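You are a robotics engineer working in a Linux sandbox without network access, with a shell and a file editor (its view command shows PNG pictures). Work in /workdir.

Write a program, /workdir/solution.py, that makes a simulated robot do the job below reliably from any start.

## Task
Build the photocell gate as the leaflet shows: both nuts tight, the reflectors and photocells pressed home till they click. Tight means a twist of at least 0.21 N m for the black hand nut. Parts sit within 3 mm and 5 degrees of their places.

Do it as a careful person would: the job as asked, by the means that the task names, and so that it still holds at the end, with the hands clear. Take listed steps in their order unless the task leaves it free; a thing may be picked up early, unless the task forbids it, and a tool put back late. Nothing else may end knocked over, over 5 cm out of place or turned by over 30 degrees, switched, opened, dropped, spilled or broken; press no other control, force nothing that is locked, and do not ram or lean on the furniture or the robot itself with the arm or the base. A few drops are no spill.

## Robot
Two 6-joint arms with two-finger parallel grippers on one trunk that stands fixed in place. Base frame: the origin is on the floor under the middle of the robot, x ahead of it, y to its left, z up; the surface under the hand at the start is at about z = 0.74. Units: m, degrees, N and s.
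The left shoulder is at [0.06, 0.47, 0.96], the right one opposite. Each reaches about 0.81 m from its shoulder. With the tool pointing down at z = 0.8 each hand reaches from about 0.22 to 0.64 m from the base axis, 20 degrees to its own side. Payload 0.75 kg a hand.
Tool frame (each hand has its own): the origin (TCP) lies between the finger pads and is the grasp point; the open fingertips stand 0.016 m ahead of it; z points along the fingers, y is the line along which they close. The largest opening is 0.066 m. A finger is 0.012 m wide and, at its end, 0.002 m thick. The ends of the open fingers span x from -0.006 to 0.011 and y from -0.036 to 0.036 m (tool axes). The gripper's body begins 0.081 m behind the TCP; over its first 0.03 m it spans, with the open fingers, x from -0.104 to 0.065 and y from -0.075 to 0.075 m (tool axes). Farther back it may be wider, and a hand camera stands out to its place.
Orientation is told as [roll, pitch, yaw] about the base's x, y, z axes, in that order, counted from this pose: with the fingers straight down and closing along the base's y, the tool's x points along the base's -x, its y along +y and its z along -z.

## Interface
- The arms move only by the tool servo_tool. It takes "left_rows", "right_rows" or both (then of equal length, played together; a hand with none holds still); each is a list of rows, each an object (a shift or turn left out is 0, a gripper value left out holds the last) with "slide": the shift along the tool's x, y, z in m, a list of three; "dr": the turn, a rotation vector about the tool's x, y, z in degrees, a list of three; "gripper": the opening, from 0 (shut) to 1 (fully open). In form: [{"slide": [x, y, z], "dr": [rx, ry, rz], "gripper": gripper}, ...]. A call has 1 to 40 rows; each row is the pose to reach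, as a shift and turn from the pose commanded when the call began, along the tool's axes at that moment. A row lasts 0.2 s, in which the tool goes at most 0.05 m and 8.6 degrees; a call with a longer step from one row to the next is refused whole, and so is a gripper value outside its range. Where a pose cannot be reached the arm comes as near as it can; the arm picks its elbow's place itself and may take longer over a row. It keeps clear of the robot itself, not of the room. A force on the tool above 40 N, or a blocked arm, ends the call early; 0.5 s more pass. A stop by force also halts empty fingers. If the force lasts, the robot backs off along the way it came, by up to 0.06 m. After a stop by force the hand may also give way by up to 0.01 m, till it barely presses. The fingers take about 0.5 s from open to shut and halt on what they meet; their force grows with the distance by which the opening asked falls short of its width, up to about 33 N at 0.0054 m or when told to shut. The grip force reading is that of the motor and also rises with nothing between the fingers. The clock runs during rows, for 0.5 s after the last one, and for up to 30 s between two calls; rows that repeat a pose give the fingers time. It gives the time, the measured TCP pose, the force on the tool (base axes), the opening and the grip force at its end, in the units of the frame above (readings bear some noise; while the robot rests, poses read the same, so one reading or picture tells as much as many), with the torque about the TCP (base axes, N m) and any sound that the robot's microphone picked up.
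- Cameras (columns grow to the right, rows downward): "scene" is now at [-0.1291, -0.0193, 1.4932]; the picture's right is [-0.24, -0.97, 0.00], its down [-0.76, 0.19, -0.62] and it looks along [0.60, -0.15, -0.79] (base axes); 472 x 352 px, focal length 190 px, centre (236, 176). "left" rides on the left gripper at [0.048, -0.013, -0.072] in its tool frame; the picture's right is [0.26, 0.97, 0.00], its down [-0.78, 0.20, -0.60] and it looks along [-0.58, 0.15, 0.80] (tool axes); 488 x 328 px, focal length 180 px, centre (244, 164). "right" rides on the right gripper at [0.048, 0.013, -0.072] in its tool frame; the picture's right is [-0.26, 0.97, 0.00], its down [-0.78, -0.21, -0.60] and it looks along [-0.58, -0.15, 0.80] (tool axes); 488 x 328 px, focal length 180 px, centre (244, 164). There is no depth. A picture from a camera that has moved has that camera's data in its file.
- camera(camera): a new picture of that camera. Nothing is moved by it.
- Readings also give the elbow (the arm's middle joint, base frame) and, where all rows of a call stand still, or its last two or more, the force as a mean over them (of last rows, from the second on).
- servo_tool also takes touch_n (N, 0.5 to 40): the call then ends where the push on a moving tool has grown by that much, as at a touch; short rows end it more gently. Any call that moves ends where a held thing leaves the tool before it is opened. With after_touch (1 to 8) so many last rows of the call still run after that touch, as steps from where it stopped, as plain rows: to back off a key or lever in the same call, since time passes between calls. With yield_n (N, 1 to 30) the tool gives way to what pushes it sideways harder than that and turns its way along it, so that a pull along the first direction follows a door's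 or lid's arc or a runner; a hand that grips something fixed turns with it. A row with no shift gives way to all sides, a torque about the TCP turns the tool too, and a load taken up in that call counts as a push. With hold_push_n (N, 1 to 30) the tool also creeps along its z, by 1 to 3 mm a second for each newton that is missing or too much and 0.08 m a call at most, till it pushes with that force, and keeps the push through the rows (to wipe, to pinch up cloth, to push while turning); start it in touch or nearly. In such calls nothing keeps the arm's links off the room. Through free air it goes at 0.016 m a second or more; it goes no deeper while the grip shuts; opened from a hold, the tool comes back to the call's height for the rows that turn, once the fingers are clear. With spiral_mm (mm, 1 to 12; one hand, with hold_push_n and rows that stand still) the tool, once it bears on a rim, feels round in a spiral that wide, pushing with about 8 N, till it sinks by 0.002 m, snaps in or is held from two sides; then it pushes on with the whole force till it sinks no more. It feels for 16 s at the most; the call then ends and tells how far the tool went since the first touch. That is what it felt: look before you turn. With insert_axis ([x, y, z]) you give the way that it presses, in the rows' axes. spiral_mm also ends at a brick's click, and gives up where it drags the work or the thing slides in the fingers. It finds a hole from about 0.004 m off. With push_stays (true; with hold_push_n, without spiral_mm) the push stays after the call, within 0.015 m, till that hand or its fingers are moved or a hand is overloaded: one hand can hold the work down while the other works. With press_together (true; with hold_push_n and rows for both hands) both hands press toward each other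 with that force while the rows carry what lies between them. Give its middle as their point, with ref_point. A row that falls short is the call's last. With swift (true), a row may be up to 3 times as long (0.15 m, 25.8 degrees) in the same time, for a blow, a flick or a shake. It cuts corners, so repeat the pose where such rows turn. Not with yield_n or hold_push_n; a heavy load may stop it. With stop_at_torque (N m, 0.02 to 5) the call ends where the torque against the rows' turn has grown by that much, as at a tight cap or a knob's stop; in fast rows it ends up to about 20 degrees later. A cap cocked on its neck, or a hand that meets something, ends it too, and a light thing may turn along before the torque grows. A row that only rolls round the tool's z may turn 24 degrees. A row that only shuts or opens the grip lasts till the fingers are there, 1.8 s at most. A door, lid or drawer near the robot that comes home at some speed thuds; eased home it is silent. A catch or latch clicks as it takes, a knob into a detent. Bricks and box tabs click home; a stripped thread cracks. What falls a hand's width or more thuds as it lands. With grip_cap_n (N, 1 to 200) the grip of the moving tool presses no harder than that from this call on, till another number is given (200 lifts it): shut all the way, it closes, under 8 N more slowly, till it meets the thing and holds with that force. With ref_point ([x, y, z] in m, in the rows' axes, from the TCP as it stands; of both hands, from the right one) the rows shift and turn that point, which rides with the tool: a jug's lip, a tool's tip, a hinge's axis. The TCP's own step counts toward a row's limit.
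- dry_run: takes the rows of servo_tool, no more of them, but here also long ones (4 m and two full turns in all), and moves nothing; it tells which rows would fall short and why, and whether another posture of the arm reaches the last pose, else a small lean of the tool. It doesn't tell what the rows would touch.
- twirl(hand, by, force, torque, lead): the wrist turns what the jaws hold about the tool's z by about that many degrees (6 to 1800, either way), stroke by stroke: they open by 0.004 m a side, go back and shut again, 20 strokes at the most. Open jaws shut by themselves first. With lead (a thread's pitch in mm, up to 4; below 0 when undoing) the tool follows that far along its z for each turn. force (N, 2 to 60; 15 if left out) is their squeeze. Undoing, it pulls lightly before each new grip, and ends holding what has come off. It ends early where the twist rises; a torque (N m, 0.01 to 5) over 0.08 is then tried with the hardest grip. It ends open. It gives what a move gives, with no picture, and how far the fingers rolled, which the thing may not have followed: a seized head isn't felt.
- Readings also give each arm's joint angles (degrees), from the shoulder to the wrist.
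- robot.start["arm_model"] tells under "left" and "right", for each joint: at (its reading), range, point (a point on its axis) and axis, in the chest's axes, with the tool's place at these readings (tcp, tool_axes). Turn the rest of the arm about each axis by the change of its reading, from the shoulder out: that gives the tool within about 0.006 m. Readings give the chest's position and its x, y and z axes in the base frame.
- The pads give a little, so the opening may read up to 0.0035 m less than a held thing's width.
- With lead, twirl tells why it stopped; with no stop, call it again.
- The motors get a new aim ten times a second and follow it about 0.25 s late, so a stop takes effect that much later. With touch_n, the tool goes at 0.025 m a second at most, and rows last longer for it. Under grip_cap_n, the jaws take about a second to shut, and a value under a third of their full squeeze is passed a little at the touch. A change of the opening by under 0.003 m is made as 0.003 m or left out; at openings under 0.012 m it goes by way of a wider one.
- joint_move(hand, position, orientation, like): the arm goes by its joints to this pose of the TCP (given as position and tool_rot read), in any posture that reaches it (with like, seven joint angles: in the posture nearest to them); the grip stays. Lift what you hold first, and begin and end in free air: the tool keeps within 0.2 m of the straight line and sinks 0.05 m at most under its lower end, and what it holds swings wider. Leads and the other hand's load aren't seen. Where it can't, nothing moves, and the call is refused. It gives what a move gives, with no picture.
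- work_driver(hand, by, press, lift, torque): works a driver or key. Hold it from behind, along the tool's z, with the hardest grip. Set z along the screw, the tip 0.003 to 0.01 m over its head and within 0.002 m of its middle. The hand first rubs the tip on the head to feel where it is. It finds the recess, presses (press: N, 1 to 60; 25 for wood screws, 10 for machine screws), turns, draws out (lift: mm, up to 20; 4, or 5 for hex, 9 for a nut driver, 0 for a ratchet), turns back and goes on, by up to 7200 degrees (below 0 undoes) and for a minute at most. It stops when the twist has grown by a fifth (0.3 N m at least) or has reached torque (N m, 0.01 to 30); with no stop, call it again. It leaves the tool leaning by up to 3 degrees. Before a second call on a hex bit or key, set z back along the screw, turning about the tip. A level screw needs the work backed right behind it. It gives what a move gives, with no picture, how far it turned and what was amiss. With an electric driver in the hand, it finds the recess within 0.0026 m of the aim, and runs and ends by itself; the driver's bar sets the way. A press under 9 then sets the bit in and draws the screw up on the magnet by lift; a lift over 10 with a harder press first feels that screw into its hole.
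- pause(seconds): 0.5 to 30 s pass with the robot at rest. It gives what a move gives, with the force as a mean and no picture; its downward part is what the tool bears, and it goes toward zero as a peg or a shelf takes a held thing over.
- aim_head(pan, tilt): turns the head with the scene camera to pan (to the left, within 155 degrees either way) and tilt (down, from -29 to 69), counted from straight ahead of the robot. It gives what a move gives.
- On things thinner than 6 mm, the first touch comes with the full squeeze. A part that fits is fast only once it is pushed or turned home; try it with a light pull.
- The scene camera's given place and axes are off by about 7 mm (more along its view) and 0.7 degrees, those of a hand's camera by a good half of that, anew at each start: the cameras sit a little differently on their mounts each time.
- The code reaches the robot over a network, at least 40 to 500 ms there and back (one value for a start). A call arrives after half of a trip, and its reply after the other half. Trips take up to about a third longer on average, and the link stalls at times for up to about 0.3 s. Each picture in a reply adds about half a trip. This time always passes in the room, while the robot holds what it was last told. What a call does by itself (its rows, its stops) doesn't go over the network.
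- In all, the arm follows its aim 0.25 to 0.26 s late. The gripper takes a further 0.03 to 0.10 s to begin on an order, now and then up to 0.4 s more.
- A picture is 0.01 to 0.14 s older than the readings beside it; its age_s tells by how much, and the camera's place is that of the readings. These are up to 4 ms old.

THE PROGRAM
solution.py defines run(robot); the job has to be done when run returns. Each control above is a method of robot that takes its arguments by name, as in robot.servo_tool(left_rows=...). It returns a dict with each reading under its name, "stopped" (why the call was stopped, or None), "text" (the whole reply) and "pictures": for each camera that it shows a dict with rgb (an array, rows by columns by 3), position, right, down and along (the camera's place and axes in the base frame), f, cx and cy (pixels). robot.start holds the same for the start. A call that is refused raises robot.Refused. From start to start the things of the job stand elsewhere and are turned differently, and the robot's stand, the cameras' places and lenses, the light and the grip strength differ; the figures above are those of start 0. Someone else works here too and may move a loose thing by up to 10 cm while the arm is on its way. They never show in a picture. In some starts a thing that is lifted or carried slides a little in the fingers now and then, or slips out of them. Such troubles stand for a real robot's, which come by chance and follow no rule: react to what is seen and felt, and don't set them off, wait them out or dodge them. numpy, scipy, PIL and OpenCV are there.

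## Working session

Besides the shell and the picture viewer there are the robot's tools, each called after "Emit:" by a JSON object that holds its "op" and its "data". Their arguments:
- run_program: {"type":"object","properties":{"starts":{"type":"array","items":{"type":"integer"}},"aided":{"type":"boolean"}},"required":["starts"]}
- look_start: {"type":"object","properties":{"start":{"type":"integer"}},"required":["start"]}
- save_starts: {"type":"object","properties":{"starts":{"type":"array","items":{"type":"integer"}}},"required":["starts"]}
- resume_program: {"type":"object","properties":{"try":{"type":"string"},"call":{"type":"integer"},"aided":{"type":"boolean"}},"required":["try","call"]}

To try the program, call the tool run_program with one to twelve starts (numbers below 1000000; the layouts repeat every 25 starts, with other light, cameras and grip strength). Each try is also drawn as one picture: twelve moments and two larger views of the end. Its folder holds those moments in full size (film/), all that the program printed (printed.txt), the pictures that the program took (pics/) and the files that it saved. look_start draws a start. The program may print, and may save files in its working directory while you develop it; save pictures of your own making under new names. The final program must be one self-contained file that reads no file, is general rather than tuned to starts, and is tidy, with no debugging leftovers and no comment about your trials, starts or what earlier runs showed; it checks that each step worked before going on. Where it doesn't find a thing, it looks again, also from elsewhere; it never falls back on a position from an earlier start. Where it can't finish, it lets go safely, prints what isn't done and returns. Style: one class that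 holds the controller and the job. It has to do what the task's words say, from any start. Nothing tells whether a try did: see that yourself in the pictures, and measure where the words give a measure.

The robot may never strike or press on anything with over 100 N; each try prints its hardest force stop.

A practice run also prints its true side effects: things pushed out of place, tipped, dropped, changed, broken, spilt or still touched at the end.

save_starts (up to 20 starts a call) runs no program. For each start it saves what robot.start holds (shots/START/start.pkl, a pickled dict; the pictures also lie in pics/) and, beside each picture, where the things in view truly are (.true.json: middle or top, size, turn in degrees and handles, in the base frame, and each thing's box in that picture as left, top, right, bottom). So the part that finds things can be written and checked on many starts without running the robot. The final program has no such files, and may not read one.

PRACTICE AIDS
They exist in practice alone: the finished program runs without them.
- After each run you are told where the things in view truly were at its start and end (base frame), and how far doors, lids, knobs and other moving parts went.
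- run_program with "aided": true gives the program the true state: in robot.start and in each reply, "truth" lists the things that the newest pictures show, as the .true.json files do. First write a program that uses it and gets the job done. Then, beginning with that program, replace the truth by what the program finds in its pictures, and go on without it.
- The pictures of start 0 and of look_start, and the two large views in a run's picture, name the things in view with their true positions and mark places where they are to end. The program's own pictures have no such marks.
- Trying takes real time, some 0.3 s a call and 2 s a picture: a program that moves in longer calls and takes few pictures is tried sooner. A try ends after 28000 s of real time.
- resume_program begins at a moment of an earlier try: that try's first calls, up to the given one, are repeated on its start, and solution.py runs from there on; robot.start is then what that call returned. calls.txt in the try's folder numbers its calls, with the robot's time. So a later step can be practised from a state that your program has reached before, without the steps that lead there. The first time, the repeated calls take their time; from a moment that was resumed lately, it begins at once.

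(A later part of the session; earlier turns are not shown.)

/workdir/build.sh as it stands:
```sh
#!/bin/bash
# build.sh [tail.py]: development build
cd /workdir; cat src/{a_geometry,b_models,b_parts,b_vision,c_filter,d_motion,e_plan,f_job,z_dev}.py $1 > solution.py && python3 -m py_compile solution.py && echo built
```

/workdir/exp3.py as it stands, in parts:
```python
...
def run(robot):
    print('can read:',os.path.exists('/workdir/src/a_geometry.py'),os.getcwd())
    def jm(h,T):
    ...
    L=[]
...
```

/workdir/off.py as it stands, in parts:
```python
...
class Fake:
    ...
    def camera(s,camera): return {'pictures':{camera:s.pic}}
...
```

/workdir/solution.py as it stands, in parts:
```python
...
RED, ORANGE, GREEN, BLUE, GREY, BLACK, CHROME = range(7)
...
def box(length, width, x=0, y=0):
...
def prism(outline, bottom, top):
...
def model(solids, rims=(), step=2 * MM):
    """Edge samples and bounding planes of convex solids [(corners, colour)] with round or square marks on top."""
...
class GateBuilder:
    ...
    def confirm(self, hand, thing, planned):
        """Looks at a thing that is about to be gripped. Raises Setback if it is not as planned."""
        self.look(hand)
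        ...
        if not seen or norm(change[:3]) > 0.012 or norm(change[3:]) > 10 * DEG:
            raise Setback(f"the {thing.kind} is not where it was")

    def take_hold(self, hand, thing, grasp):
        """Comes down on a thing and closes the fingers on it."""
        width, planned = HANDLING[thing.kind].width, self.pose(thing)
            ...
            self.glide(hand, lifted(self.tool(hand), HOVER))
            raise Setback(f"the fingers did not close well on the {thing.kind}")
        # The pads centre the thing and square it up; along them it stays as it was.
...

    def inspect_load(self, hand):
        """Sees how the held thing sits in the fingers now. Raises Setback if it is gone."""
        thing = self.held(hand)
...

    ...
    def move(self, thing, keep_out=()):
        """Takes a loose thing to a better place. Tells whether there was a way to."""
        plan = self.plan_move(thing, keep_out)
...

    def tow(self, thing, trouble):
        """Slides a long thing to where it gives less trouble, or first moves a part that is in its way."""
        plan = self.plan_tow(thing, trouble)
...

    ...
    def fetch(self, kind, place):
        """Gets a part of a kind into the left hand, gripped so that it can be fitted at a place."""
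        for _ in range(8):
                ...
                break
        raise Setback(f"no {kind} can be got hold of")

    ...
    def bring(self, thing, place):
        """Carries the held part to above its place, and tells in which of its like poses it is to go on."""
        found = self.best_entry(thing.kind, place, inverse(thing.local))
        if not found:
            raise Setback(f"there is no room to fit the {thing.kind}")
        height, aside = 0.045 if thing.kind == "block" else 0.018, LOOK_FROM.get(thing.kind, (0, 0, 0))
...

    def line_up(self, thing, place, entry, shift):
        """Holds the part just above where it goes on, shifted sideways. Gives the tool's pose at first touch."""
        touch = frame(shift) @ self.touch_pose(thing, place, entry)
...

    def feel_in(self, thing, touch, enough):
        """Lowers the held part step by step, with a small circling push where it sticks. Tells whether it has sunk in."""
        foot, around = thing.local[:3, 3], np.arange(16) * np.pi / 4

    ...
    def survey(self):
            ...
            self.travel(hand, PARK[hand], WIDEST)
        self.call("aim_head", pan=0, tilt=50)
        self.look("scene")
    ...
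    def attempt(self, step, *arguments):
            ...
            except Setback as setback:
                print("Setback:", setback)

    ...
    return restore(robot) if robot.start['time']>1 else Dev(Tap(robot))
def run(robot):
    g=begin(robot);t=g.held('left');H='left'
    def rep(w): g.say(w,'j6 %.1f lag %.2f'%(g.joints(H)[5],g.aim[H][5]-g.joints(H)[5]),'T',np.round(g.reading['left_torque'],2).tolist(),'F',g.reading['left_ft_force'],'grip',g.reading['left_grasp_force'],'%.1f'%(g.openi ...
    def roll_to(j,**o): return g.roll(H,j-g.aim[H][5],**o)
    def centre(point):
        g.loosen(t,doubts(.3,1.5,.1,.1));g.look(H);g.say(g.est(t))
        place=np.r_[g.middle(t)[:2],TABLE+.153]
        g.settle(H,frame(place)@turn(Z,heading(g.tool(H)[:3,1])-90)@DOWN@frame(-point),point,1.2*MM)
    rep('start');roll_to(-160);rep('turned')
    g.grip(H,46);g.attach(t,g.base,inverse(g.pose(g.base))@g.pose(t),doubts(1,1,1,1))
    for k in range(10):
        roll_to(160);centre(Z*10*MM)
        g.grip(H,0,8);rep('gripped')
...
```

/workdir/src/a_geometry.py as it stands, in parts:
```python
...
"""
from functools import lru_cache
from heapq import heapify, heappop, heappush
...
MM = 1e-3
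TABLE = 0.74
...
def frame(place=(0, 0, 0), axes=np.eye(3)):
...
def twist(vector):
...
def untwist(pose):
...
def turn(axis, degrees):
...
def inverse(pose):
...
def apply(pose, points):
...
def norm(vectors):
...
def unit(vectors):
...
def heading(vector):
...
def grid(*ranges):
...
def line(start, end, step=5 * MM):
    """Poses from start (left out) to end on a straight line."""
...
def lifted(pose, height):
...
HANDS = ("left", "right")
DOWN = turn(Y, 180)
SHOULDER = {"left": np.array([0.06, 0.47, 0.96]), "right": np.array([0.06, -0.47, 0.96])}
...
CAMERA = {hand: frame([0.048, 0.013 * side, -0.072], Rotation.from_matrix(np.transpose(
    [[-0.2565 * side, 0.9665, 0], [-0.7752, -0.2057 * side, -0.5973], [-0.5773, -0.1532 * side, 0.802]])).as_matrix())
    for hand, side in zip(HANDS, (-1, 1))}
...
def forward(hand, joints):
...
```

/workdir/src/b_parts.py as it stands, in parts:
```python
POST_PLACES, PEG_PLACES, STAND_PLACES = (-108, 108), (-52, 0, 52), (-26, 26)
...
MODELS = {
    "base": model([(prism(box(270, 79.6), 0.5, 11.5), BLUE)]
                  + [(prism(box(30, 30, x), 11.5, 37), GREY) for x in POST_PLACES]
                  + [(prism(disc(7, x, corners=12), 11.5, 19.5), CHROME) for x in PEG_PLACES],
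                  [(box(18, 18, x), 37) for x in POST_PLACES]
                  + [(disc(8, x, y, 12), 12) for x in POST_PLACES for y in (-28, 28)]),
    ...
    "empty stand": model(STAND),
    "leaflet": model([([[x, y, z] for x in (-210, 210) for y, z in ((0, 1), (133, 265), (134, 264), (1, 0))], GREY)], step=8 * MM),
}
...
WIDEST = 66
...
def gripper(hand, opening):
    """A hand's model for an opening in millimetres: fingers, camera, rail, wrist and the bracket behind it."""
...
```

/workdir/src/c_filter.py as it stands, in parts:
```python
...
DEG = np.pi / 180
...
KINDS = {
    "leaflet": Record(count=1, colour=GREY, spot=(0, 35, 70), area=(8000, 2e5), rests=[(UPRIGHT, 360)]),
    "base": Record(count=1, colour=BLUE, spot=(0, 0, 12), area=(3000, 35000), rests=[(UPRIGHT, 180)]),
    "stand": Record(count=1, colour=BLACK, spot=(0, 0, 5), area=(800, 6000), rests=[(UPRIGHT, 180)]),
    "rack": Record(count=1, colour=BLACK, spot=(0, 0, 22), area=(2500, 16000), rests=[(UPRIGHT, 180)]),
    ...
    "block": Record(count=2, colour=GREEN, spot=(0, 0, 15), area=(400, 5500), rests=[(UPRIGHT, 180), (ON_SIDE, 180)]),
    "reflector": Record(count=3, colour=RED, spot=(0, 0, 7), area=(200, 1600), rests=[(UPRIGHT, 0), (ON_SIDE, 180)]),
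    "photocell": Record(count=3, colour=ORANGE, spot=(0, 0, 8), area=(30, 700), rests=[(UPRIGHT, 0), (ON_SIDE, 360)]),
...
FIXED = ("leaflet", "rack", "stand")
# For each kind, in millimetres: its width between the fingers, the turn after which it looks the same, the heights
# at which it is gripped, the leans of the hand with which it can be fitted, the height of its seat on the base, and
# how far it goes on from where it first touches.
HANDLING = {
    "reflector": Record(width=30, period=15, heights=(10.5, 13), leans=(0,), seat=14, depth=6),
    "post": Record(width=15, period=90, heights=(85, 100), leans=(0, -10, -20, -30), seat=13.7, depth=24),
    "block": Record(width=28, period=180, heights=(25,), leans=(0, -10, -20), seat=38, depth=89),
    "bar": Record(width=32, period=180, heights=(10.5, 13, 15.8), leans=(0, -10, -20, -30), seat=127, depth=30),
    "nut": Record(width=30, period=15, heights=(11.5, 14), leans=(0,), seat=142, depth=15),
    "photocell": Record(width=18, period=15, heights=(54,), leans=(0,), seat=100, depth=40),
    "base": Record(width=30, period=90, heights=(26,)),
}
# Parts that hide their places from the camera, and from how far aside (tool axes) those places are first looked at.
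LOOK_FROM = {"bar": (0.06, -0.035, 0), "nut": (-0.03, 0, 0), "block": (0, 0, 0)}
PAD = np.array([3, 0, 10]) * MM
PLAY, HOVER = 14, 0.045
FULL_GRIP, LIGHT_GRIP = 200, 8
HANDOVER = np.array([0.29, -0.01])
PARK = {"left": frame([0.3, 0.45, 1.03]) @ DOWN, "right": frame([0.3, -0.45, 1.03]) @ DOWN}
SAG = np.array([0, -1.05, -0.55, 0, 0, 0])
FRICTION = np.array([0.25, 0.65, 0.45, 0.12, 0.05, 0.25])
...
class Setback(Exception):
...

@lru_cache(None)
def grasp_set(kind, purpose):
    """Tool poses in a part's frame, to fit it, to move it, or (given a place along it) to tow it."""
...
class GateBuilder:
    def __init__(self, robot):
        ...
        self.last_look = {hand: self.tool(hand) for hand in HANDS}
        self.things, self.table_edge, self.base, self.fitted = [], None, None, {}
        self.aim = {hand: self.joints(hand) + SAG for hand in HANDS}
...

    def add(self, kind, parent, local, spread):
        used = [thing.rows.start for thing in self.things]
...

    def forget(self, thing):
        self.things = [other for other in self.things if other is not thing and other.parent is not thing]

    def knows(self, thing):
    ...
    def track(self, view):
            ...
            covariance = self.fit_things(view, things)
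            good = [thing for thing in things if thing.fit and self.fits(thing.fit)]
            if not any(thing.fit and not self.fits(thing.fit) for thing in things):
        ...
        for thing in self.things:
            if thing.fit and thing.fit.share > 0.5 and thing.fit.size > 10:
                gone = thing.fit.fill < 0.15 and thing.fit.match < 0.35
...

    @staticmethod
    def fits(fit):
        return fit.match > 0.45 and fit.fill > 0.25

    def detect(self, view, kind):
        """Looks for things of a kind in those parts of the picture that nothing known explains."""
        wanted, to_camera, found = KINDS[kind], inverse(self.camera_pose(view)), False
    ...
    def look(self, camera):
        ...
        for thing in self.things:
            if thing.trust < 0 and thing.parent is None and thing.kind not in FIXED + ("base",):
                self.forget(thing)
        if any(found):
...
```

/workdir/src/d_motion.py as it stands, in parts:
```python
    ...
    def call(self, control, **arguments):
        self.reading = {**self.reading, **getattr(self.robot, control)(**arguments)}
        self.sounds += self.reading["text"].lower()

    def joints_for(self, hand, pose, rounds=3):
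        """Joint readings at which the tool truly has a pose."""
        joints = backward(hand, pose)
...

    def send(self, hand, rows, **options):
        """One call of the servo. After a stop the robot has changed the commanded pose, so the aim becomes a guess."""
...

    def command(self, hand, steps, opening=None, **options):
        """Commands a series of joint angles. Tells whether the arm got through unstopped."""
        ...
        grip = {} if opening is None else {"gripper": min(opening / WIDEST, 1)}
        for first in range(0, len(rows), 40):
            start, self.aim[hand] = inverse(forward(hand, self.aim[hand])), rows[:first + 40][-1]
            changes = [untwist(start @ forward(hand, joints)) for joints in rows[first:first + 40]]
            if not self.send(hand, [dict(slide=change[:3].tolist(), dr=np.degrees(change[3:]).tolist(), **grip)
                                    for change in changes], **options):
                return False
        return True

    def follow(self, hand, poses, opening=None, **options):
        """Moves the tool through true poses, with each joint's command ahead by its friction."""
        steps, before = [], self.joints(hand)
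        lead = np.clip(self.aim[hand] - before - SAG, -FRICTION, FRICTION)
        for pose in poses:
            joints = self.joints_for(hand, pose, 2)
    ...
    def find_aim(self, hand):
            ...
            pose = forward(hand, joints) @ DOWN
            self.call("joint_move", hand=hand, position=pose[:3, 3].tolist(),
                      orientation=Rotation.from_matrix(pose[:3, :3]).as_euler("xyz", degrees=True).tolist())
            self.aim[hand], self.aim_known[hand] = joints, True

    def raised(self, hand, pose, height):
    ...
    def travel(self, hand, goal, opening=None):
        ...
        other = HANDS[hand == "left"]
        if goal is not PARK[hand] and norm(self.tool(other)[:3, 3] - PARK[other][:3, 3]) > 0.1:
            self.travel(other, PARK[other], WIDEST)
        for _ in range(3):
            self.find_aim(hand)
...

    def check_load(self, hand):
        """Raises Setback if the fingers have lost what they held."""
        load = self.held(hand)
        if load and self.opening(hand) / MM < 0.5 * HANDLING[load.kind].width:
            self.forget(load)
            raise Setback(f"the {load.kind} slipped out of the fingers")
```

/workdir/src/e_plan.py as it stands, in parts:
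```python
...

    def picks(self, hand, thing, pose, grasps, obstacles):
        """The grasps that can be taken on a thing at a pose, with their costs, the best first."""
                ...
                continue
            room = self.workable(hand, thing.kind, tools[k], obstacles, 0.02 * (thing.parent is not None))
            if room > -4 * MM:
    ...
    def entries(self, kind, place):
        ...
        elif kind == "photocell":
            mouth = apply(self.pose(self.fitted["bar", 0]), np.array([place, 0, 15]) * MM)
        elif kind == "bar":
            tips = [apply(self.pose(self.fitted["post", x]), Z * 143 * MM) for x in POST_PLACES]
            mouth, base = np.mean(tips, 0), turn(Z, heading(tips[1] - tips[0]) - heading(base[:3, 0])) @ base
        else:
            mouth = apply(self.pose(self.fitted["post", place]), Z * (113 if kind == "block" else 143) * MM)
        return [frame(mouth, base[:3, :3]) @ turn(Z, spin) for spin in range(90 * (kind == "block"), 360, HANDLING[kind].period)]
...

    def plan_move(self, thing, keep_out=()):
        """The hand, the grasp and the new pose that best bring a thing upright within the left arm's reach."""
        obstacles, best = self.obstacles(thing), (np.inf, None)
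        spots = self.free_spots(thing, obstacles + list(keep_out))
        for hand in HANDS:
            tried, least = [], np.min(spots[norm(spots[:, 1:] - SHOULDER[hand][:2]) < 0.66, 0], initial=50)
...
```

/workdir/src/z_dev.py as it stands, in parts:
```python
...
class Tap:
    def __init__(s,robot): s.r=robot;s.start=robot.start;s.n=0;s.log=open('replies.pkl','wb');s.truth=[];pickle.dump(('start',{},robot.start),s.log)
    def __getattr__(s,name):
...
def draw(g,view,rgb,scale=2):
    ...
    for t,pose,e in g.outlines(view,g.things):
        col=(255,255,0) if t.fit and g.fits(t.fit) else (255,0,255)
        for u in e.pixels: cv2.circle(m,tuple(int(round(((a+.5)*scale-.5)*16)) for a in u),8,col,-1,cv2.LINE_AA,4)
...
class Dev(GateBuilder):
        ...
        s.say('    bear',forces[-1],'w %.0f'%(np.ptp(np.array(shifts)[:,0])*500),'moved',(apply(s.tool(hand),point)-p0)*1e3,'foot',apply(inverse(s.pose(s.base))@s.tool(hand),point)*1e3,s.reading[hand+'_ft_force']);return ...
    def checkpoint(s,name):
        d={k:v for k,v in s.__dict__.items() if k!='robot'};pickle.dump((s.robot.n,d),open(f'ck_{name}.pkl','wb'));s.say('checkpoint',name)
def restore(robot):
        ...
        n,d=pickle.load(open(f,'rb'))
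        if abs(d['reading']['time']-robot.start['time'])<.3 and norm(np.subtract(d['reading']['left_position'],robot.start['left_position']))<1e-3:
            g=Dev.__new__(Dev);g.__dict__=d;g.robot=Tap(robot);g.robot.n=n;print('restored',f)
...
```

```bash
cd /workdir && python3 - <<'E'
import re
p='src/c_filter.py';s=open(p).read()
old=s[s.index("# For each kind, in millimetres"):s.index("# Parts that hide")]
new='''# For each kind, in millimetres: its width between the fingers, the turn after which it looks the same, the heights
# at which it is gripped, the leans of the hand with which it can be fitted, the height of its seat on the base, how
# far it goes on from where it first touches, and how much of that shows that it has found its way.
HANDLING = {
    "reflector": Record(width=30, period=15, heights=(10.5, 13), leans=(0,), seat=14, depth=6, sure=3.5),
    "post": Record(width=15, period=90, heights=(85, 100), leans=(0, -10, -20, -30), seat=13.7, depth=24, sure=8),
    "block": Record(width=28, period=180, heights=(25,), leans=(0, -10, -20), seat=38, depth=89, sure=8),
    "bar": Record(width=32, period=180, heights=(10.5, 13, 15.8), leans=(0, -10, -20, -30), seat=127, depth=30, sure=17),
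    "nut": Record(width=30, period=15, heights=(11.5, 14), leans=(0,), seat=142, depth=15, sure=4),
    "photocell": Record(width=18, period=15, heights=(54,), leans=(0,), seat=101.5, depth=40, sure=8),
    "base": Record(width=30, period=90, heights=(26,)),
}
STEPS = [(kind, place) for kind, places in (
    ("reflector", PEG_PLACES), ("post", POST_PLACES), ("block", POST_PLACES), ("bar", (0,)), ("nut", POST_PLACES),
    ("photocell", PEG_PLACES)) for place in places]
CLICKING = ("reflector", "photocell")
# Where a part is tried in turn if it does not go on, along and across the base.
SHIFTS = np.array([[0, 0], [2, 0], [-2, 0], [0, 2], [0, -2], [3, 2], [-3, -2], [3, -2], [-3, 2]]) * MM
'''
s=s.replace(old,new)
s=s.replace("FULL_GRIP, LIGHT_GRIP = 200, 8\n","FULL_GRIP, LIGHT_GRIP = 200, 12\n# Twists in N m beyond the wrist's friction: what is aimed at, and the least that counts as tight with a margin.\nTWIST, LEAST_TWIST = 0.36, 0.28\n")
s=s.replace("self.things, self.table_edge, self.base, self.fitted = [], None, None, {}","self.things, self.table_edge, self.last_seen, self.not_found = [], None, [], []")
s=s.replace('''    def add(self, kind, parent, local, spread):''','''    @property
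    def base(self):
        return self.all_of("base")[0]

    def fitted(self, kind, place):
        return next((thing for thing in self.all_of(kind) if thing.seat == place), None)

    def missing(self):
        return [kind for kind in HANDLING if sum(thing.trust > 0 for thing in self.all_of(kind)) < KINDS[kind].count]

    def add(self, kind, parent, local, spread):''')
s=s.replace('''    def forget(self, thing):
''','''    def forget(self, thing):
        self.last_seen.append(self.middle(thing))
''')
s=s.replace('''    @staticmethod
    def fits(fit):
        return fit.match > 0.45 and fit.fill > 0.25
''','''    @staticmethod
    def fits(fit):
        return fit is not None and fit.match > 0.45 and fit.fill > 0.25
''')
s=s.replace("good = [thing for thing in things if thing.fit and self.fits(thing.fit)]","good = [thing for thing in things if self.fits(thing.fit)]")
s=s.replace('''@lru_cache(None)
def grasp_set''','''def seat_pose(kind, place):
    return frame(np.array([place, 0, HANDLING[kind].seat]) * MM) @ turn(Z, 90 * (kind == "block"))


@lru_cache(None)
def grasp_set''')
s=s.replace('''            if thing.fit and thing.fit.share > 0.5 and thing.fit.size > 10:''','''            if thing.fit and thing.fit.share > 0.5 and thing.fit.size > 10 and thing.seat is None and thing.parent not in HANDS:''')
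open(p,'w').write(s)

p='src/b_parts.py';s=open(p).read()
s=s.replace('''    "leaflet": model(''','''    "gate": model([(prism(box(270, 80), 0, 68), BLUE), (prism(box(252, 32), 68, 160), GREY)], step=6 * MM),
    "leaflet": model(''')
open(p,'w').write(s)

p='src/d_motion.py';s=open(p).read()
s=s.replace('''        self.reading = {**self.reading, **getattr(self.robot, control)(**arguments)}
''','''        try:
            self.reading = {**self.reading, **getattr(self.robot, control)(**arguments)}
        except self.robot.Refused as refusal:
            raise Setback(f"{control} was refused: {refusal}") from refusal
''')
old=s[s.index("    def send("):s.index("    def command(")]
s=s.replace(old,'')
old=s[s.index("        for first in range(0, len(rows), 40):"):s.index("    def follow(")]
s=s.replace(old,'''        for first in range(0, len(rows), 40):
            batch, start = rows[first:first + 40], inverse(forward(hand, self.aim[hand]))
            changes = [untwist(start @ forward(hand, joints)) for joints in batch]
            self.call("servo_tool", **options, **{hand + "_rows": [
                dict(slide=change[:3].tolist(), dr=np.degrees(change[3:]).tolist(), **grip) for change in changes]})
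            if self.reading["stopped"]:
                # The robot now commands the pose at which it stopped, which can only be guessed.
                self.aim[hand], self.aim_known[hand] = self.joints(hand) + np.minimum(SAG + FRICTION, 0), False
                return False
            self.aim[hand] = batch[-1]
        return True

''')
s=s.replace('''            self.call("joint_move", hand=hand, position=pose[:3, 3].tolist(),
                      orientation=Rotation.from_matrix(pose[:3, :3]).as_euler("xyz", degrees=True).tolist())
            self.aim[hand], self.aim_known[hand] = joints, True
''','''            with suppress(Setback):
                self.call("joint_move", hand=hand, position=pose[:3, 3].tolist(),
                          orientation=Rotation.from_matrix(pose[:3, :3]).as_euler("xyz", degrees=True).tolist())
                self.aim[hand], self.aim_known[hand] = joints, True
''')
old=s[s.index("    def check_load("):]
s=s.replace(old,'''    def check_load(self, hand):
        """Raises Setback if the fingers have lost what they held."""
        load = self.held(hand)
        for _ in range(5):
            if not load or self.reading[hand + "_grasp_force"] > 5 and self.opening(hand) / MM > 0.6 * HANDLING[load.kind].width:
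                return
            if self.grip(hand, 0) < 0.6 * HANDLING[load.kind].width:
                break
        self.forget(load)
        raise Setback(f"the {load.kind} slipped out of the fingers")
''')
s=s.replace('''        if goal is not PARK[hand] and norm(self.tool(other)[:3, 3] - PARK[other][:3, 3]) > 0.1:
            self.travel(other, PARK[other], WIDEST)
''','''        if goal is not PARK[hand]:
            self.park(other)
''')
s=s.replace('''    def check_load(''','''    def park(self, hand):
        if norm(self.tool(hand)[:3, 3] - PARK[hand][:3, 3]) > 0.05:
            self.travel(hand, PARK[hand], None if self.held(hand) else WIDEST)

    def check_load(''')
open(p,'w').write(s)

p='src/a_geometry.py';s=open(p).read()
s=s.replace("from functools import","from contextlib import suppress\nfrom functools import")
open(p,'w').write(s)

p='src/e_plan.py';s=open(p).read()
s=s.replace('self.fitted["bar", 0]','self.fitted("bar", 0)').replace('self.fitted["post", x]','self.fitted("post", x)').replace('self.fitted["post", place]','self.fitted("post", place)')
s=s.replace("obstacles, 0.02 * (thing.parent is not None))","obstacles, self.rise(thing) - 0.03)")
s=s.replace('''    def picks(self''','''    @staticmethod
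    def rise(thing):
        """How far a thing has to be lifted to be free."""
        return 0.03 if thing.parent is None else max(HANDLING[thing.kind].depth * MM + 0.02, 0.03)

    def picks(self''')
s=s.replace('''    def plan_move(self, thing, keep_out=()):
        """The hand, the grasp and the new pose that best bring a thing upright within the left arm's reach."""
        obstacles, best = self.obstacles(thing), (np.inf, None)
        spots = self.free_spots(thing, obstacles + list(keep_out))
''','''    def site(self):
        """The room that the finished gate takes up, as a list of obstacles."""
        return [(MODELS["gate"], self.base.local, 0)]

    def plan_move(self, thing, keep_out):
        """The hand, the grasp and the new pose that best bring a thing upright within the left arm's reach."""
        obstacles, best = self.obstacles(thing), (np.inf, None)
        spots = self.free_spots(thing, obstacles + keep_out)
''')
open(p,'w').write(s)
E
cat > src/f_job.py <<'E'

    # ------------------------------------------------------------ finding things

    def peek(self, hand, point, swing=0):
        """Looks at a point on the table with a hand's camera. Tells whether the hand could get there."""
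        point = np.r_[point[:2], TABLE]
        for distance, lean in grid((0.3, 0.36), range(0, 60, 5)):
            tool = turn(Z, heading(point - SHOULDER[hand]) + swing) @ turn(Y, -lean) @ DOWN
            tool = frame(point - apply(tool, CAMERA[hand][:3, 3] + distance * unit(Z - X / 3))) @ tool
            if tool[2, 3] > 0.915 and self.reaches(hand, tool) and self.room(gripper(hand, WIDEST), tool, self.obstacles()) > 0.02:
                self.travel(hand, tool, WIDEST)
                self.look(hand)
                return True
        return False

    def overview(self, pan=0):
        for hand in HANDS:
            self.park(hand)
        self.call("aim_head", pan=pan, tilt=50)
        self.look("scene")

    def survey(self):
        """A first look at everything, which also calibrates the arms against each other."""
        self.overview()
        for hand, side in (("right", -1), ("left", 1)):
            for base in self.all_of("base"):
                self.peek(hand, self.middle(base))
            for x, y in TABLE_POINTS[:4]:
                self.peek(hand, np.array([x, y * side]))
        return True

    def search(self):
        """Looks around, first where something was last seen, until every part is found."""
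        lost = self.last_seen[:-3:-1]
        table = [np.array([x, y * side]) for x, y in TABLE_POINTS for side in (1, -1)]
        for swing in (0, 65, -65):
            doubtful = [self.middle(thing) for thing in self.things if thing.trust < 1 and thing.kind in HANDLING]
            for point in doubtful + lost + [None] + table:
                if not self.missing():
                    break
                if point is None:
                    self.overview(swing / 4)
                else:
                    any(self.peek(hand, point, swing) for hand in (HANDS if point[1] > -0.02 else HANDS[::-1]))
        self.not_found = self.missing()

    # ------------------------------------------------------------ handling parts

    def confirm(self, hand, thing, planned):
        """Looks at a thing that is about to be gripped. Raises Setback if it is not as planned."""
        self.look(hand)
        if not (self.knows(thing) and self.fits(thing.fit)):
            thing.trust = min(thing.trust, 0)
            raise Setback(f"the {thing.kind} is not where it was")
        change = untwist(inverse(planned) @ self.pose(thing))
        if norm(change[:3]) > 0.012 or norm(change[3:]) > 10 * DEG:
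            raise Setback(f"the {thing.kind} does not lie as it seemed to")

    def take_hold(self, hand, thing, grasp):
        """Comes down on a thing and closes the fingers on it."""
        width, planned = HANDLING[thing.kind].width, self.pose(thing)
        self.travel(hand, lifted(planned @ grasp, HOVER), WIDEST)
        self.confirm(hand, thing, planned)
        if self.room(gripper(hand, width + PLAY), self.pose(thing) @ grasp, self.obstacles(thing)) < -4 * MM:
            raise Setback(f"something is in the way of the {thing.kind}")
        self.glide(hand, lifted(self.pose(thing) @ grasp, 0.018), opening=width + PLAY)
        self.confirm(hand, thing, planned)
        self.glide(hand, self.pose(thing) @ grasp)
        self.settle(hand, self.pose(thing) @ grasp, PAD, 1.2 * MM)
        local = inverse(self.tool(hand)) @ self.pose(thing)
        if not -5 < self.grip(hand, 0) - width < 4:
            self.grip(hand, width + PLAY)
            self.glide(hand, lifted(self.tool(hand), HOVER))
            self.loosen(thing, doubts(4, 0, 0, 5))
            self.look(hand)
            raise Setback(f"the fingers did not close well on the {thing.kind}")
        # The pads centre the thing and square it up; along them it stays as it was.
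        error = untwist(frame(-PAD) @ local @ grasp @ frame(PAD)) * [1, 0, 1, 0, 1, 0]
        local = frame(PAD) @ twist(error) @ frame(-PAD) @ inverse(grasp)
        self.attach(thing, hand, local, np.r_[np.array([1, 0.4, 1]) * MM, np.array([0.5, 1, 0.5]) * DEG])

    def inspect_load(self, hand):
        """Sees how the held thing sits in the fingers now. Raises Setback if it is gone."""
        thing = self.held(hand)
        for slide, swing in ((0.4, 0.7), (3, 6), (6, 20)):
            self.check_load(hand)
            self.loosen(thing, np.r_[np.array([slide, 0.1, slide]) * MM, np.array([0.1, swing, 0.1]) * DEG])
            self.look(hand)
            if self.fits(thing.fit):
                return

    def pick(self, hand, thing, grasp):
        rise = self.rise(thing)
        self.take_hold(hand, thing, grasp)
        self.glide(hand, lifted(self.tool(hand), rise))
        self.inspect_load(hand)

    def let_go(self, hand, parent, local, spread, rise=HOVER):
        """Opens the fingers on a thing that now stands by itself, rises, and looks at it."""
        thing = self.held(hand)
        self.grip(hand, HANDLING[thing.kind].width + PLAY)
        self.attach(thing, parent, local, spread)
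        self.glide(hand, lifted(self.tool(hand), rise), 10 * MM)
        self.grip(hand, WIDEST)
        self.look(hand)
        thing.trust = 2 * self.fits(thing.fit)

    def put_down(self, hand, pose):
        thing = self.held(hand)
        self.travel(hand, lifted(pose @ inverse(thing.local), 0.018))
        self.inspect_load(hand)
        if self.room(thing.shape, pose, self.obstacles()) < 2 * MM:
            raise Setback(f"the place for the {thing.kind} is taken")
        self.glide(hand, lifted(pose @ inverse(thing.local), -1.5 * MM), 4 * MM)
        self.check_load(hand)
        self.let_go(hand, None, self.rested(thing.kind, self.pose(thing)), doubts(2, 0.3, 0.1, 3))

    def set_aside(self, hand):
        """Puts down what a hand holds, wherever there is room."""
        thing = self.held(hand)
        if thing:
            obstacles, grasp = self.obstacles(), inverse(thing.local)
            spots = self.free_spots(thing, obstacles + self.site())
            pose = self.put_down_pose(hand, thing, grasp, spots, obstacles, self.rests(thing, grasp))[1]
            if pose is None:
                raise Setback(f"there is no room to put down the {thing.kind}")
            self.put_down(hand, pose)

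    def move(self, thing, keep_out=None):
        """Takes a loose thing to a better place. Tells whether there was a way to."""
        plan = self.plan_move(thing, keep_out or self.site())
        if plan:
            hand, grasp, pose = plan
            self.pick(hand, thing, grasp)
            self.put_down(hand, pose)
        return bool(plan)

    def tow(self, thing, trouble):
        """Slides a long thing to where it gives less trouble, or first moves a part that is in its way."""
        plan = self.plan_tow(thing, trouble)
        if not plan:
            return False
        hand, grasp, poses, in_way = plan
        if in_way:
            swept = [(thing.shape, pose, 0.02) for pose in poses]
            site = [(MODELS["gate"], poses[-1], 0)] if thing is self.base else self.site()
            return any(self.move(other, swept + site) for other in in_way)
        self.take_hold(hand, thing, grasp)
        lag = np.zeros(3)
        try:
            for pose in poses[1:] + [poses[-1]] * 2:
                goal = pose @ grasp
                self.follow(hand, line(frame(lag) @ self.tool(hand), frame(lag) @ goal, 0.01))
                lag = lag + 0.8 * (goal - self.tool(hand))[:3, 3] * [1, 1, 0]
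                lag *= min(1, 0.055 / norm(lag))
                self.check_load(hand)
            self.follow(hand, line(frame(0.5 * lag) @ self.tool(hand), self.tool(hand), 0.01))
        finally:
            if self.held(hand):
                self.let_go(hand, None, self.rested(thing.kind, self.pose(thing)), doubts(4, 0.3, 0.1, 4))
        return True

    def bring_near(self, thing):
        """Makes a part easier for the left hand to take. Tells whether anything could be done."""
        if thing.kind == "bar" and thing.parent is None and self.bar_trouble(thing.local) > 2.5 and self.tow(thing, self.bar_trouble):
            return True
        near = [other for other in self.things if self.is_loose(other) and norm(self.middle(other) - self.middle(thing)) < 0.12]
        near.sort(key=lambda other: norm(self.middle(other) - self.middle(thing)))
        return self.move(thing) or any(self.move(other, self.site() + [(thing.shape, self.pose(thing), 0.05)])
                                       for other in near if other is not thing)

    def fetch(self, kind, place):
        """Gets a part of a kind into the left hand, gripped so that it can be fitted at a place."""
        for _ in range(8):
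            parts = sorted((thing for thing in self.all_of(kind) if thing.seat is None and thing.trust > 0),
                           key=lambda thing: (thing.parent is not self.base, thing.trust < 2, norm(self.middle(thing)[:2] - HANDOVER)))
            for thing in parts:
                found = self.fitting_grasp(thing, self.pose(thing), place)
                if found:
                    self.pick("left", thing, found[1])
                    return thing
            if not any(self.bring_near(thing) for thing in parts):
                break
        self.not_found = []
        raise Setback(f"no {kind} can be got hold of")

    # ------------------------------------------------------------ fitting parts

    def touch_pose(self, thing, place, entry):
        return self.entries(thing.kind, place)[entry] @ inverse(thing.local)

    def bring(self, thing, place):
        """Carries the held part to above its place, and tells in which of its like poses it is to go on."""
        found, planned = self.best_entry(thing.kind, place, inverse(thing.local)), self.base.local
        if not found:
            raise Setback(f"there is no room to fit the {thing.kind}")
        height, aside = 0.045 if thing.kind == "block" else 0.018, LOOK_FROM.get(thing.kind, (0, 0, 0))
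        self.travel("left", lifted(self.touch_pose(thing, place, found[1]), height) @ frame(aside))
        self.inspect_load("left")
        if not any(self.fits(other.fit) for other in self.things if other is self.base or other.seat is not None):
            self.base.trust = min(self.base.trust, 0)
        if self.base.trust < 1 or norm((self.base.local - planned)[:3, 3]) > 0.02:
            raise Setback("the base is not where it was")
        if thing.kind in LOOK_FROM:
            self.glide("left", lifted(self.touch_pose(thing, place, found[1]), height - 7 * MM))
        return found[1]

    def line_up(self, thing, place, entry, shift):
        """Holds the part just above where it goes on, shifted sideways. Gives the tool's pose at first touch."""
        touch = frame(shift) @ self.touch_pose(thing, place, entry)
        self.glide("left", lifted(touch, 5 * MM), 4 * MM)
        for _ in range(3):
            before = touch @ inverse(self.tool("left"))
            self.inspect_load("left")
            touch = frame(shift) @ self.touch_pose(thing, place, entry)
            change = norm(apply(touch @ inverse(self.tool("left")) - before, self.middle(thing)))
            self.settle("left", lifted(touch, 4 * MM), thing.local[:3, 3], 0.7 * MM)
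            if change < 1.5 * MM:
                break
        return touch

    def sunk(self, thing, touch):
        """How far the held part is below where it first touches."""
        return apply(touch - self.tool("left"), thing.local[:3, 3])[2]

    def feel_in(self, thing, touch):
        """Lowers the held part step by step, with a small circling push where it sticks. Tells whether it has sunk in."""
        around, widths, enough = np.arange(16) * np.pi / 4, [3 * MM, 1.5 * MM], HANDLING[thing.kind].sure * MM
        self.glide("left", lifted(touch, -1.5 * MM), 2.5 * MM)
        while self.sunk(thing, touch) < enough:
            before = self.sunk(thing, touch)
            self.glide("left", lifted(touch, -before - 3.5 * MM), 2.5 * MM)
            self.check_load("left")
            if self.sunk(thing, touch) < min(before + 1.5 * MM, enough):
                if not widths:
                    return False
                circle = widths.pop() * np.c_[np.cos(around), np.sin(around)]
                self.bear("left", thing.local[:3, 3], [12], np.r_[circle, np.zeros((2, 2))])
        return True

    def press_home(self, thing, touch):
        """Takes a part that has found its way down to its seat. Tells whether it got there, with a click if it has one."""
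        depth, foot = HANDLING[thing.kind].depth * MM, thing.local[:3, 3]
        if thing.kind == "nut":
            return True
        # A block is let drop the last bit, or its post would meet the palm.
        rest = depth - self.sunk(thing, touch) - 4 * MM * (thing.kind == "block")
        self.glide("left", frame(apply(self.tool("left") - touch, foot) - Z * rest) @ touch, 4 * MM)
        self.check_load("left")
        if thing.kind == "block":
            return self.sunk(thing, touch) > depth - 0.012
        for force in (12, 20, 27, 33) if thing.kind in CLICKING else (12,):
            self.bear("left", foot, [force - 4, force, force])
            if self.clicked():
                break
        self.bear("left", foot, [force / 2, 0])
        self.check_load("left")
        return self.clicked() if thing.kind in CLICKING else self.sunk(thing, touch) > depth - 4 * MM

    def clicked(self):
        return "snap" in self.sounds or "click" in self.sounds

    def insert(self, thing, place):
        """Puts the held part on at its place and lets it go there."""
        entry, seat = self.bring(thing, place), seat_pose(thing.kind, place)
        for shift in SHIFTS:
            touch = self.line_up(thing, place, entry, self.base.local[:3, :2] @ shift)
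            if self.feel_in(thing, touch) and self.press_home(thing, touch):
                break
            self.glide("left", lifted(self.tool("left"), self.sunk(thing, touch) + 0.01), 4 * MM)
        else:
            raise Setback(f"the {thing.kind} does not go on")
        if thing.kind == "nut":
            self.roll("left", -STROKE - self.aim["left"][5], stop_at_torque=0.15)
            seat = lifted(seat, 7 * MM)
        self.let_go("left", self.base, seat, doubts(0.7, 3, 1.5, 2), HOVER + 0.085 * (thing.kind == "block"))

    def accept(self, thing, place):
        """Enters a part that was left at its place as fitted, if the last picture shows that it sits there."""
        seat = seat_pose(thing.kind, place)
        error = untwist(inverse(seat) @ thing.local)
        if not self.fits(thing.fit):
            self.forget(thing)
            raise Setback(f"the {thing.kind} does not show at its place")
        if thing.kind == "nut":
            self.attach(thing, self.base, lifted(seat, error[2]), doubts(0.6, 2, 0.3, 1))
        elif error[2] < 2.5 * MM and norm(error[:2]) < 3 * MM and norm(error[3:]) < 4.5 * DEG:
            self.attach(thing, self.base, seat, doubts(0.6, 0.4, 0.4, 1))
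        else:
            raise Setback(f"the {thing.kind} does not sit well")
        thing.seat, thing.trust = place, 3

    def look_at_seat(self, kind, place):
        """Sees whether a part that was lost above its place has fallen into it."""
        seat = seat_pose(kind, place)
        if norm((self.tool("left") - self.base.local @ seat)[:2, 3]) < 0.1:
            self.glide("left", self.raised("left", self.tool("left"), (self.base.local @ seat)[2, 3] + HANDLING[kind].depth * MM + 0.07))
            self.grip("left", WIDEST)
            thing = self.add(kind, self.base, lifted(seat, 3 * MM), doubts(0.7, 4, 1.5, 2))
            self.look("left")
            if not (self.fits(thing.fit) and thing.fit.match > 0.7):
                self.things.remove(thing)
            elif kind not in CLICKING + ("nut",):
                self.accept(thing, place)

    def reach_round(self, nut, point):
        """Sets the open fingers round a nut on its stud, with a point of the tool on its axis."""
        for _ in range(2):
            self.loosen(nut, doubts(0.2, 1.2, 0, 0))
            self.look("left")
            if self.fits(nut.fit):
                break
        else:
            self.glide("left", lifted(self.tool("left"), HOVER))
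            self.forget(nut)
            raise Setback("the nut is not on its stud")
        middle = np.r_[self.middle(nut)[:2], self.base.local[2, 3] + (HANDLING["nut"].seat + 11) * MM]
        goal = frame(middle) @ turn(Z, heading(self.tool("left")[:3, 1]) - 90) @ DOWN @ frame(-point)
        if norm((goal - self.tool("left"))[:3, 3]) > 0.015:
            self.glide("left", lifted(goal, 0.02))
            self.glide("left", goal)
        self.settle("left", goal, point, 1.2 * MM)

    def twist_felt(self):
        return self.reading["left_torque"][2]

    def tighten(self, nut):
        """Turns a seated nut on in small steps with the full grip. Gives the most twist beyond the wrist's friction."""
        self.roll("left", 90 - self.aim["left"][5])
        friction = np.mean([self.roll("left", -6) and self.twist_felt() for _ in range(5)])
        self.reach_round(nut, PAD)
        width, twists = self.grip("left", 0), [0.0]
        while len(twists) < 25 and min(twists[-2:]) < TWIST and self.opening("left") / MM > width - 2.5:
            self.roll("left", -2 if twists[-1] > 0.1 else -5)
            twists.append(self.twist_felt() - friction)
        self.grip("left", HANDLING["nut"].width + PLAY)
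        return sorted(twists)[-2]

    def screw_down(self, nut):
        """Runs a nut down its stud stroke by stroke, with a light grip, and then tightens it."""
        opening = HANDLING["nut"].width + PLAY + 2
        above = frame(self.middle(nut) + Z * HOVER) @ turn(Z, heading(self.middle(nut) - SHOULDER["left"])) @ DOWN
        if norm((above - self.tool("left"))[:3, 3]) > 0.03:
            self.travel("left", above)
        self.grip("left", opening)
        for _ in range(16):
            self.roll("left", STROKE - self.aim["left"][5])
            self.reach_round(nut, PAD * Z)
            self.grip("left", 0, LIGHT_GRIP)
            through = self.roll("left", -2 * STROKE, stop_at_torque=0.09)
            self.grip("left", opening)
            if not through and nut.local[2, 3] < (HANDLING["nut"].seat + 2.5) * MM and self.tighten(nut) > LEAST_TWIST:
                self.glide("left", lifted(self.tool("left"), HOVER), 10 * MM)
                return
        self.glide("left", lifted(self.tool("left"), HOVER), 10 * MM)
        raise Setback("the nut does not get tight")

    # ------------------------------------------------------------ the job

    def place_base(self):
        """Slides the base toward where it is best built on. Tells whether that is done."""
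        return self.base_trouble(self.base.local) < 1.5 or not self.tow(self.base, self.base_trouble)

    def clear_site(self):
        """Moves a part that the growing gate would hem in. Tells whether none is left."""
        for thing in filter(self.is_loose, self.things):
            distance, obstacles = self.room(thing.shape, thing.local, self.site()), self.obstacles(thing) + self.site()
            if norm(self.middle(thing) - self.middle(self.base)) < 0.3 and thing.kind != "reflector" and (distance < 0.012 or not any(
                    cost < 6 for hand in HANDS for cost, _ in islice(
                        self.picks(hand, thing, thing.local, grasp_set(thing.kind, "move"), obstacles), 1))):
                if self.move(thing):
                    return False
        return True

    def fit(self, kind, place):
        """One step of the leaflet."""
        if not self.fitted(kind, place):
            thing, self.sounds = self.fetch(kind, place), ""
            try:
                self.insert(thing, place)
            except Setback:
                if not self.knows(thing):
                    self.look_at_seat(kind, place)
                raise
            self.accept(thing, place)
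        if kind == "nut":
            self.screw_down(self.fitted(kind, place))
        return True

    def attempt(self, step, *arguments):
        """Repeats a step until it tells that it is done; before each go the hands are emptied and lost parts found."""
        for _ in range(12):
            try:
                for hand in HANDS:
                    self.set_aside(hand)
                if step != self.survey and self.missing() not in ([], self.not_found):
                    self.search()
                if step(*arguments):
                    return True
            except Setback as setback:
                print("Setback:", setback)
        return False

    def build(self):
        """Does the job. Gives the steps that are not done."""
        self.attempt(self.survey)
        if not self.attempt(self.all_of, "base"):
            return STEPS
        self.attempt(self.place_base)
        self.attempt(self.clear_site)
        for number, step in enumerate(STEPS):
            if not self.attempt(self.fit, *step):
                return STEPS[number:]
        return []

    def finish(self):
        """Leaves the hands empty and clear of the work."""
        for hand in HANDS:
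            for _ in range(3):
                with suppress(Setback):
                    self.set_aside(hand)
                    self.park(hand)
E
python3 - <<'E'
p='/workdir/src/c_filter.py';s=open(p).read()
s=s.replace("HANDOVER = np","STROKE = 160\nTABLE_POINTS = ((0.32, 0.05), (0.58, 0.05), (0.66, 0.3), (0.36, 0.3), (0.72, 0.2), (0.4, 0.5), (0.62, 0.48), (0.25, 0.2))\nHANDOVER = np")
open(p,'w').write(s)
p='/workdir/src/z_dev.py';s=open(p).read()
s=s.replace("def __init__(s,robot): s.r=robot;","def __init__(s,robot): s.r=robot;s.Refused=robot.Refused;")
s=s.replace("if t.fit and g.fits(t.fit) else","if g.fits(t.fit) else")
s=s.replace("    def checkpoint(s,name):",'''    def fit(s,kind,place):
        s.call('pause',seconds=.5);s.checkpoint(f'{kind}{place}_{s.robot.n}');r=super().fit(kind,place);s.say('DONE',kind,place);return r
    def line_up(s,thing,place,entry,shift):
        r=super().line_up(thing,place,entry,shift);s.say('  lined up',shift[:2]*1e3,s.est(thing));return r
    def feel_in(s,thing,touch):
        r=super().feel_in(thing,touch);s.say('  feel_in',r,'sunk %.1f'%(s.sunk(thing,touch)*1e3));return r
    def press_home(s,thing,touch):
        r=super().press_home(thing,touch);s.say('  press_home',r,'sunk %.1f'%(s.sunk(thing,touch)*1e3));return r
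    def accept(s,thing,place):
        s.say('  accept?',s.est(thing));super().accept(thing,place)
    def reach_round(s,nut,point):
        super().reach_round(nut,point);s.say('  round',s.est(nut))
    def twist_felt(s):
        r=super().twist_felt();s.tw=getattr(s,'tw',[])+[(r,round(s.opening('left')*1e3,1))];return r
    def tighten(s,nut):
        s.tw=[];r=super().tighten(nut);s.say('  TIGHT %.2f'%r,s.tw,'grip',s.reading['left_grasp_force']);return r
    def search(s):
        s.say('search',s.missing());super().search();s.say('searched',s.missing(),s.stock())
    def survey(s):
        r=super().survey();s.say('survey',s.missing(),s.stock());return r
    def stock(s): return ' '.join(f'{t.kind[:3]}{P(s.pose(t))}t{t.trust}' for t in s.things if t.seat is None and t.kind not in FIXED)
    def inspect_load(s,hand):
        t=s.held(hand);a=t.local;n=s.robot.n;super().inspect_load(hand);d=untwist(frame(-PAD)@t.local@inverse(a)@frame(PAD))/np.repeat([MM,DEG],3)
        if norm(d[:3])>1.5 or norm(d[3:])>2.5 or s.robot.n-n>1: s.say('  SLID',t.kind,d,s.robot.n-n,t.fit and '%.2f %.2f'%(t.fit.match,t.fit.fill))
    def checkpoint(s,name):''')
s=s.replace("if abs(d['reading']['time']","if 'last_seen' in d and abs(d['reading']['time']")
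s+='''def run(robot):
    g=begin(robot)
    try:
        if robot.start['time']>1:
            left=[]
            for k,step in enumerate(STEPS):
                if g.fitted(*step) and (step[0]!='nut' or g.fitted(*step).local[2,3]<.144) : continue
                if not g.attempt(g.fit,*step): left=STEPS[k:];break
        else: left=g.build()
        g.finish();g.say('LEFT',left)
    except Exception: traceback.print_exc(file=__import__('sys').stdout)
'''
open(p,'w').write(s)
E
./build.sh; python3 -m pyflakes solution.py 2>/dev/null | head
```

```text
built
```

```bash
cd /workdir && python3 - <<'E'
p='src/f_job.py';s=open(p).read()
old=s[s.index("    def accept("):s.index("    def reach_round(")]
s=s.replace(old,'''    def accept(self, thing, place):
        """Enters a part that was left at its place as fitted, if it has clicked or the picture shows that it sits there."""
        seat = seat_pose(thing.kind, place)
        if not self.fits(thing.fit):
            self.glide("left", self.raised("left", self.tool("left"), self.tool("left")[2, 3] + 0.03))
            self.look("left")
        error = untwist(inverse(seat) @ thing.local)
        seen = self.knows(thing) and self.fits(thing.fit)
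        if thing.kind == "nut" and seen:
            self.attach(thing, self.base, lifted(seat, error[2]), doubts(0.6, 2, 0.3, 1))
        elif self.clicked(thing.kind) or seen and error[2] < 2.5 * MM and norm(error[:2]) < 3 * MM and norm(error[3:]) < 4.5 * DEG:
            self.attach(thing, self.base, seat, doubts(0.6, 0.4, 0.4, 1))
        else:
            raise Setback(f"the {thing.kind} does not sit well")
        thing.seat, thing.trust = place, 3

    def look_at_seat(self, kind, place):
        """Sees whether a part that was lost above its place has fallen into it."""
        seat = self.base.local @ seat_pose(kind, place)
        if norm((self.tool("left") - seat)[:2, 3]) < 0.1:
            self.glide("left", self.raised("left", self.tool("left"), self.tool("left")[2, 3] + HANDLING[kind].depth * MM + HOVER))
            self.grip("left", WIDEST)
            thing = self.add(kind, self.base, lifted(seat_pose(kind, place), 3 * MM), doubts(0.7, 4, 1.5, 2))
            self.look("left")
            if self.fits(thing.fit) and thing.fit.match > 0.7:
                self.accept(thing, place)
            else:
                self.forget(thing)

''')
s=s.replace('''elif self.clicked(thing.kind) or seen and error[2] < 2.5 * MM and norm(error[:2]) < 3 * MM and norm(error[3:]) < 4.5 * DEG:''','''elif self.clicked() if thing.kind in CLICKING else seen and sits:''')
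s=s.replace('''        seen = self.knows(thing) and self.fits(thing.fit)
        if thing.kind == "nut"''','''        seen = self.knows(thing) and self.fits(thing.fit)
        sits = error[2] < 2.5 * MM and norm(error[:2]) < 3 * MM and norm(error[3:]) < 4.5 * DEG
        if thing.kind == "nut"''')
old=s[s.index("    def twist_felt("):s.index("    # ------------------------------------------------------------ the job")]
s=s.replace(old,'''    def twist_felt(self, degrees):
        """Turns the wrist on a little, and tells the twist that it then bears."""
        self.roll("left", -degrees)
        return self.reading["left_torque"][2]

    def tighten(self, nut):
        """Turns a seated nut on in small steps with the full grip. Gives the most twist beyond the wrist's friction."""
        self.roll("left", 90 - self.aim["left"][5])
        friction = np.mean([self.twist_felt(6) for _ in range(5)])
        self.reach_round(nut, PAD)
        width, twists, most = self.grip("left", 0), [0, 0], 0
        while most < TWIST and len(twists) < 28 and self.opening("left") / MM > width - 2.5:
            twists.append(self.twist_felt(2 if twists[-1] > 0.1 else 5) - friction)
            most = max(most, np.mean(twists[-3:]))
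        self.grip("left", WIDEST)
        return most

    def screw_down(self, nut):
        """Runs a nut down its stud stroke by stroke, with a light grip, and then tightens it."""
        above = frame(self.middle(nut) + Z * HOVER) @ turn(Z, heading(self.middle(nut) - SHOULDER["left"])) @ DOWN
        if norm((above - self.tool("left"))[:3, 3]) > 0.03:
            self.travel("left", above, WIDEST)
        for _ in range(16):
            self.roll("left", STROKE - self.aim["left"][5])
            self.reach_round(nut, PAD * Z)
            self.grip("left", 0, LIGHT_GRIP)
            free = self.roll("left", -2 * STROKE, stop_at_torque=0.09)
            self.grip("left", WIDEST)
            tight = not free and nut.local[2, 3] < (HANDLING["nut"].seat + 2.5) * MM and self.tighten(nut) > LEAST_TWIST
            if tight:
                break
        self.glide("left", lifted(self.tool("left"), HOVER), 10 * MM)
        if not tight:
            raise Setback("the nut does not get tight")

''')
open(p,'w').write(s)
p='src/c_filter.py';s=open(p).read()
s=s.replace("TWIST, LEAST_TWIST = 0.36, 0.28","TWIST, LEAST_TWIST = 0.34, 0.28")
s=s.replace('''            if thing.trust < 0 and thing.parent is None and thing.kind not in FIXED + ("base",):
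''','''            if thing.trust < 0 and (self.is_loose(thing) or getattr(thing.parent, "kind", None) == "base"):
''')
open(p,'w').write(s)
p='src/z_dev.py';s=open(p).read()
s=s.replace('''    def twist_felt(s):
        r=super().twist_felt();''','''    def twist_felt(s,d):
        r=super().twist_felt(d);''')
open(p,'w').write(s)
E
./build.sh
```

```text
built
```

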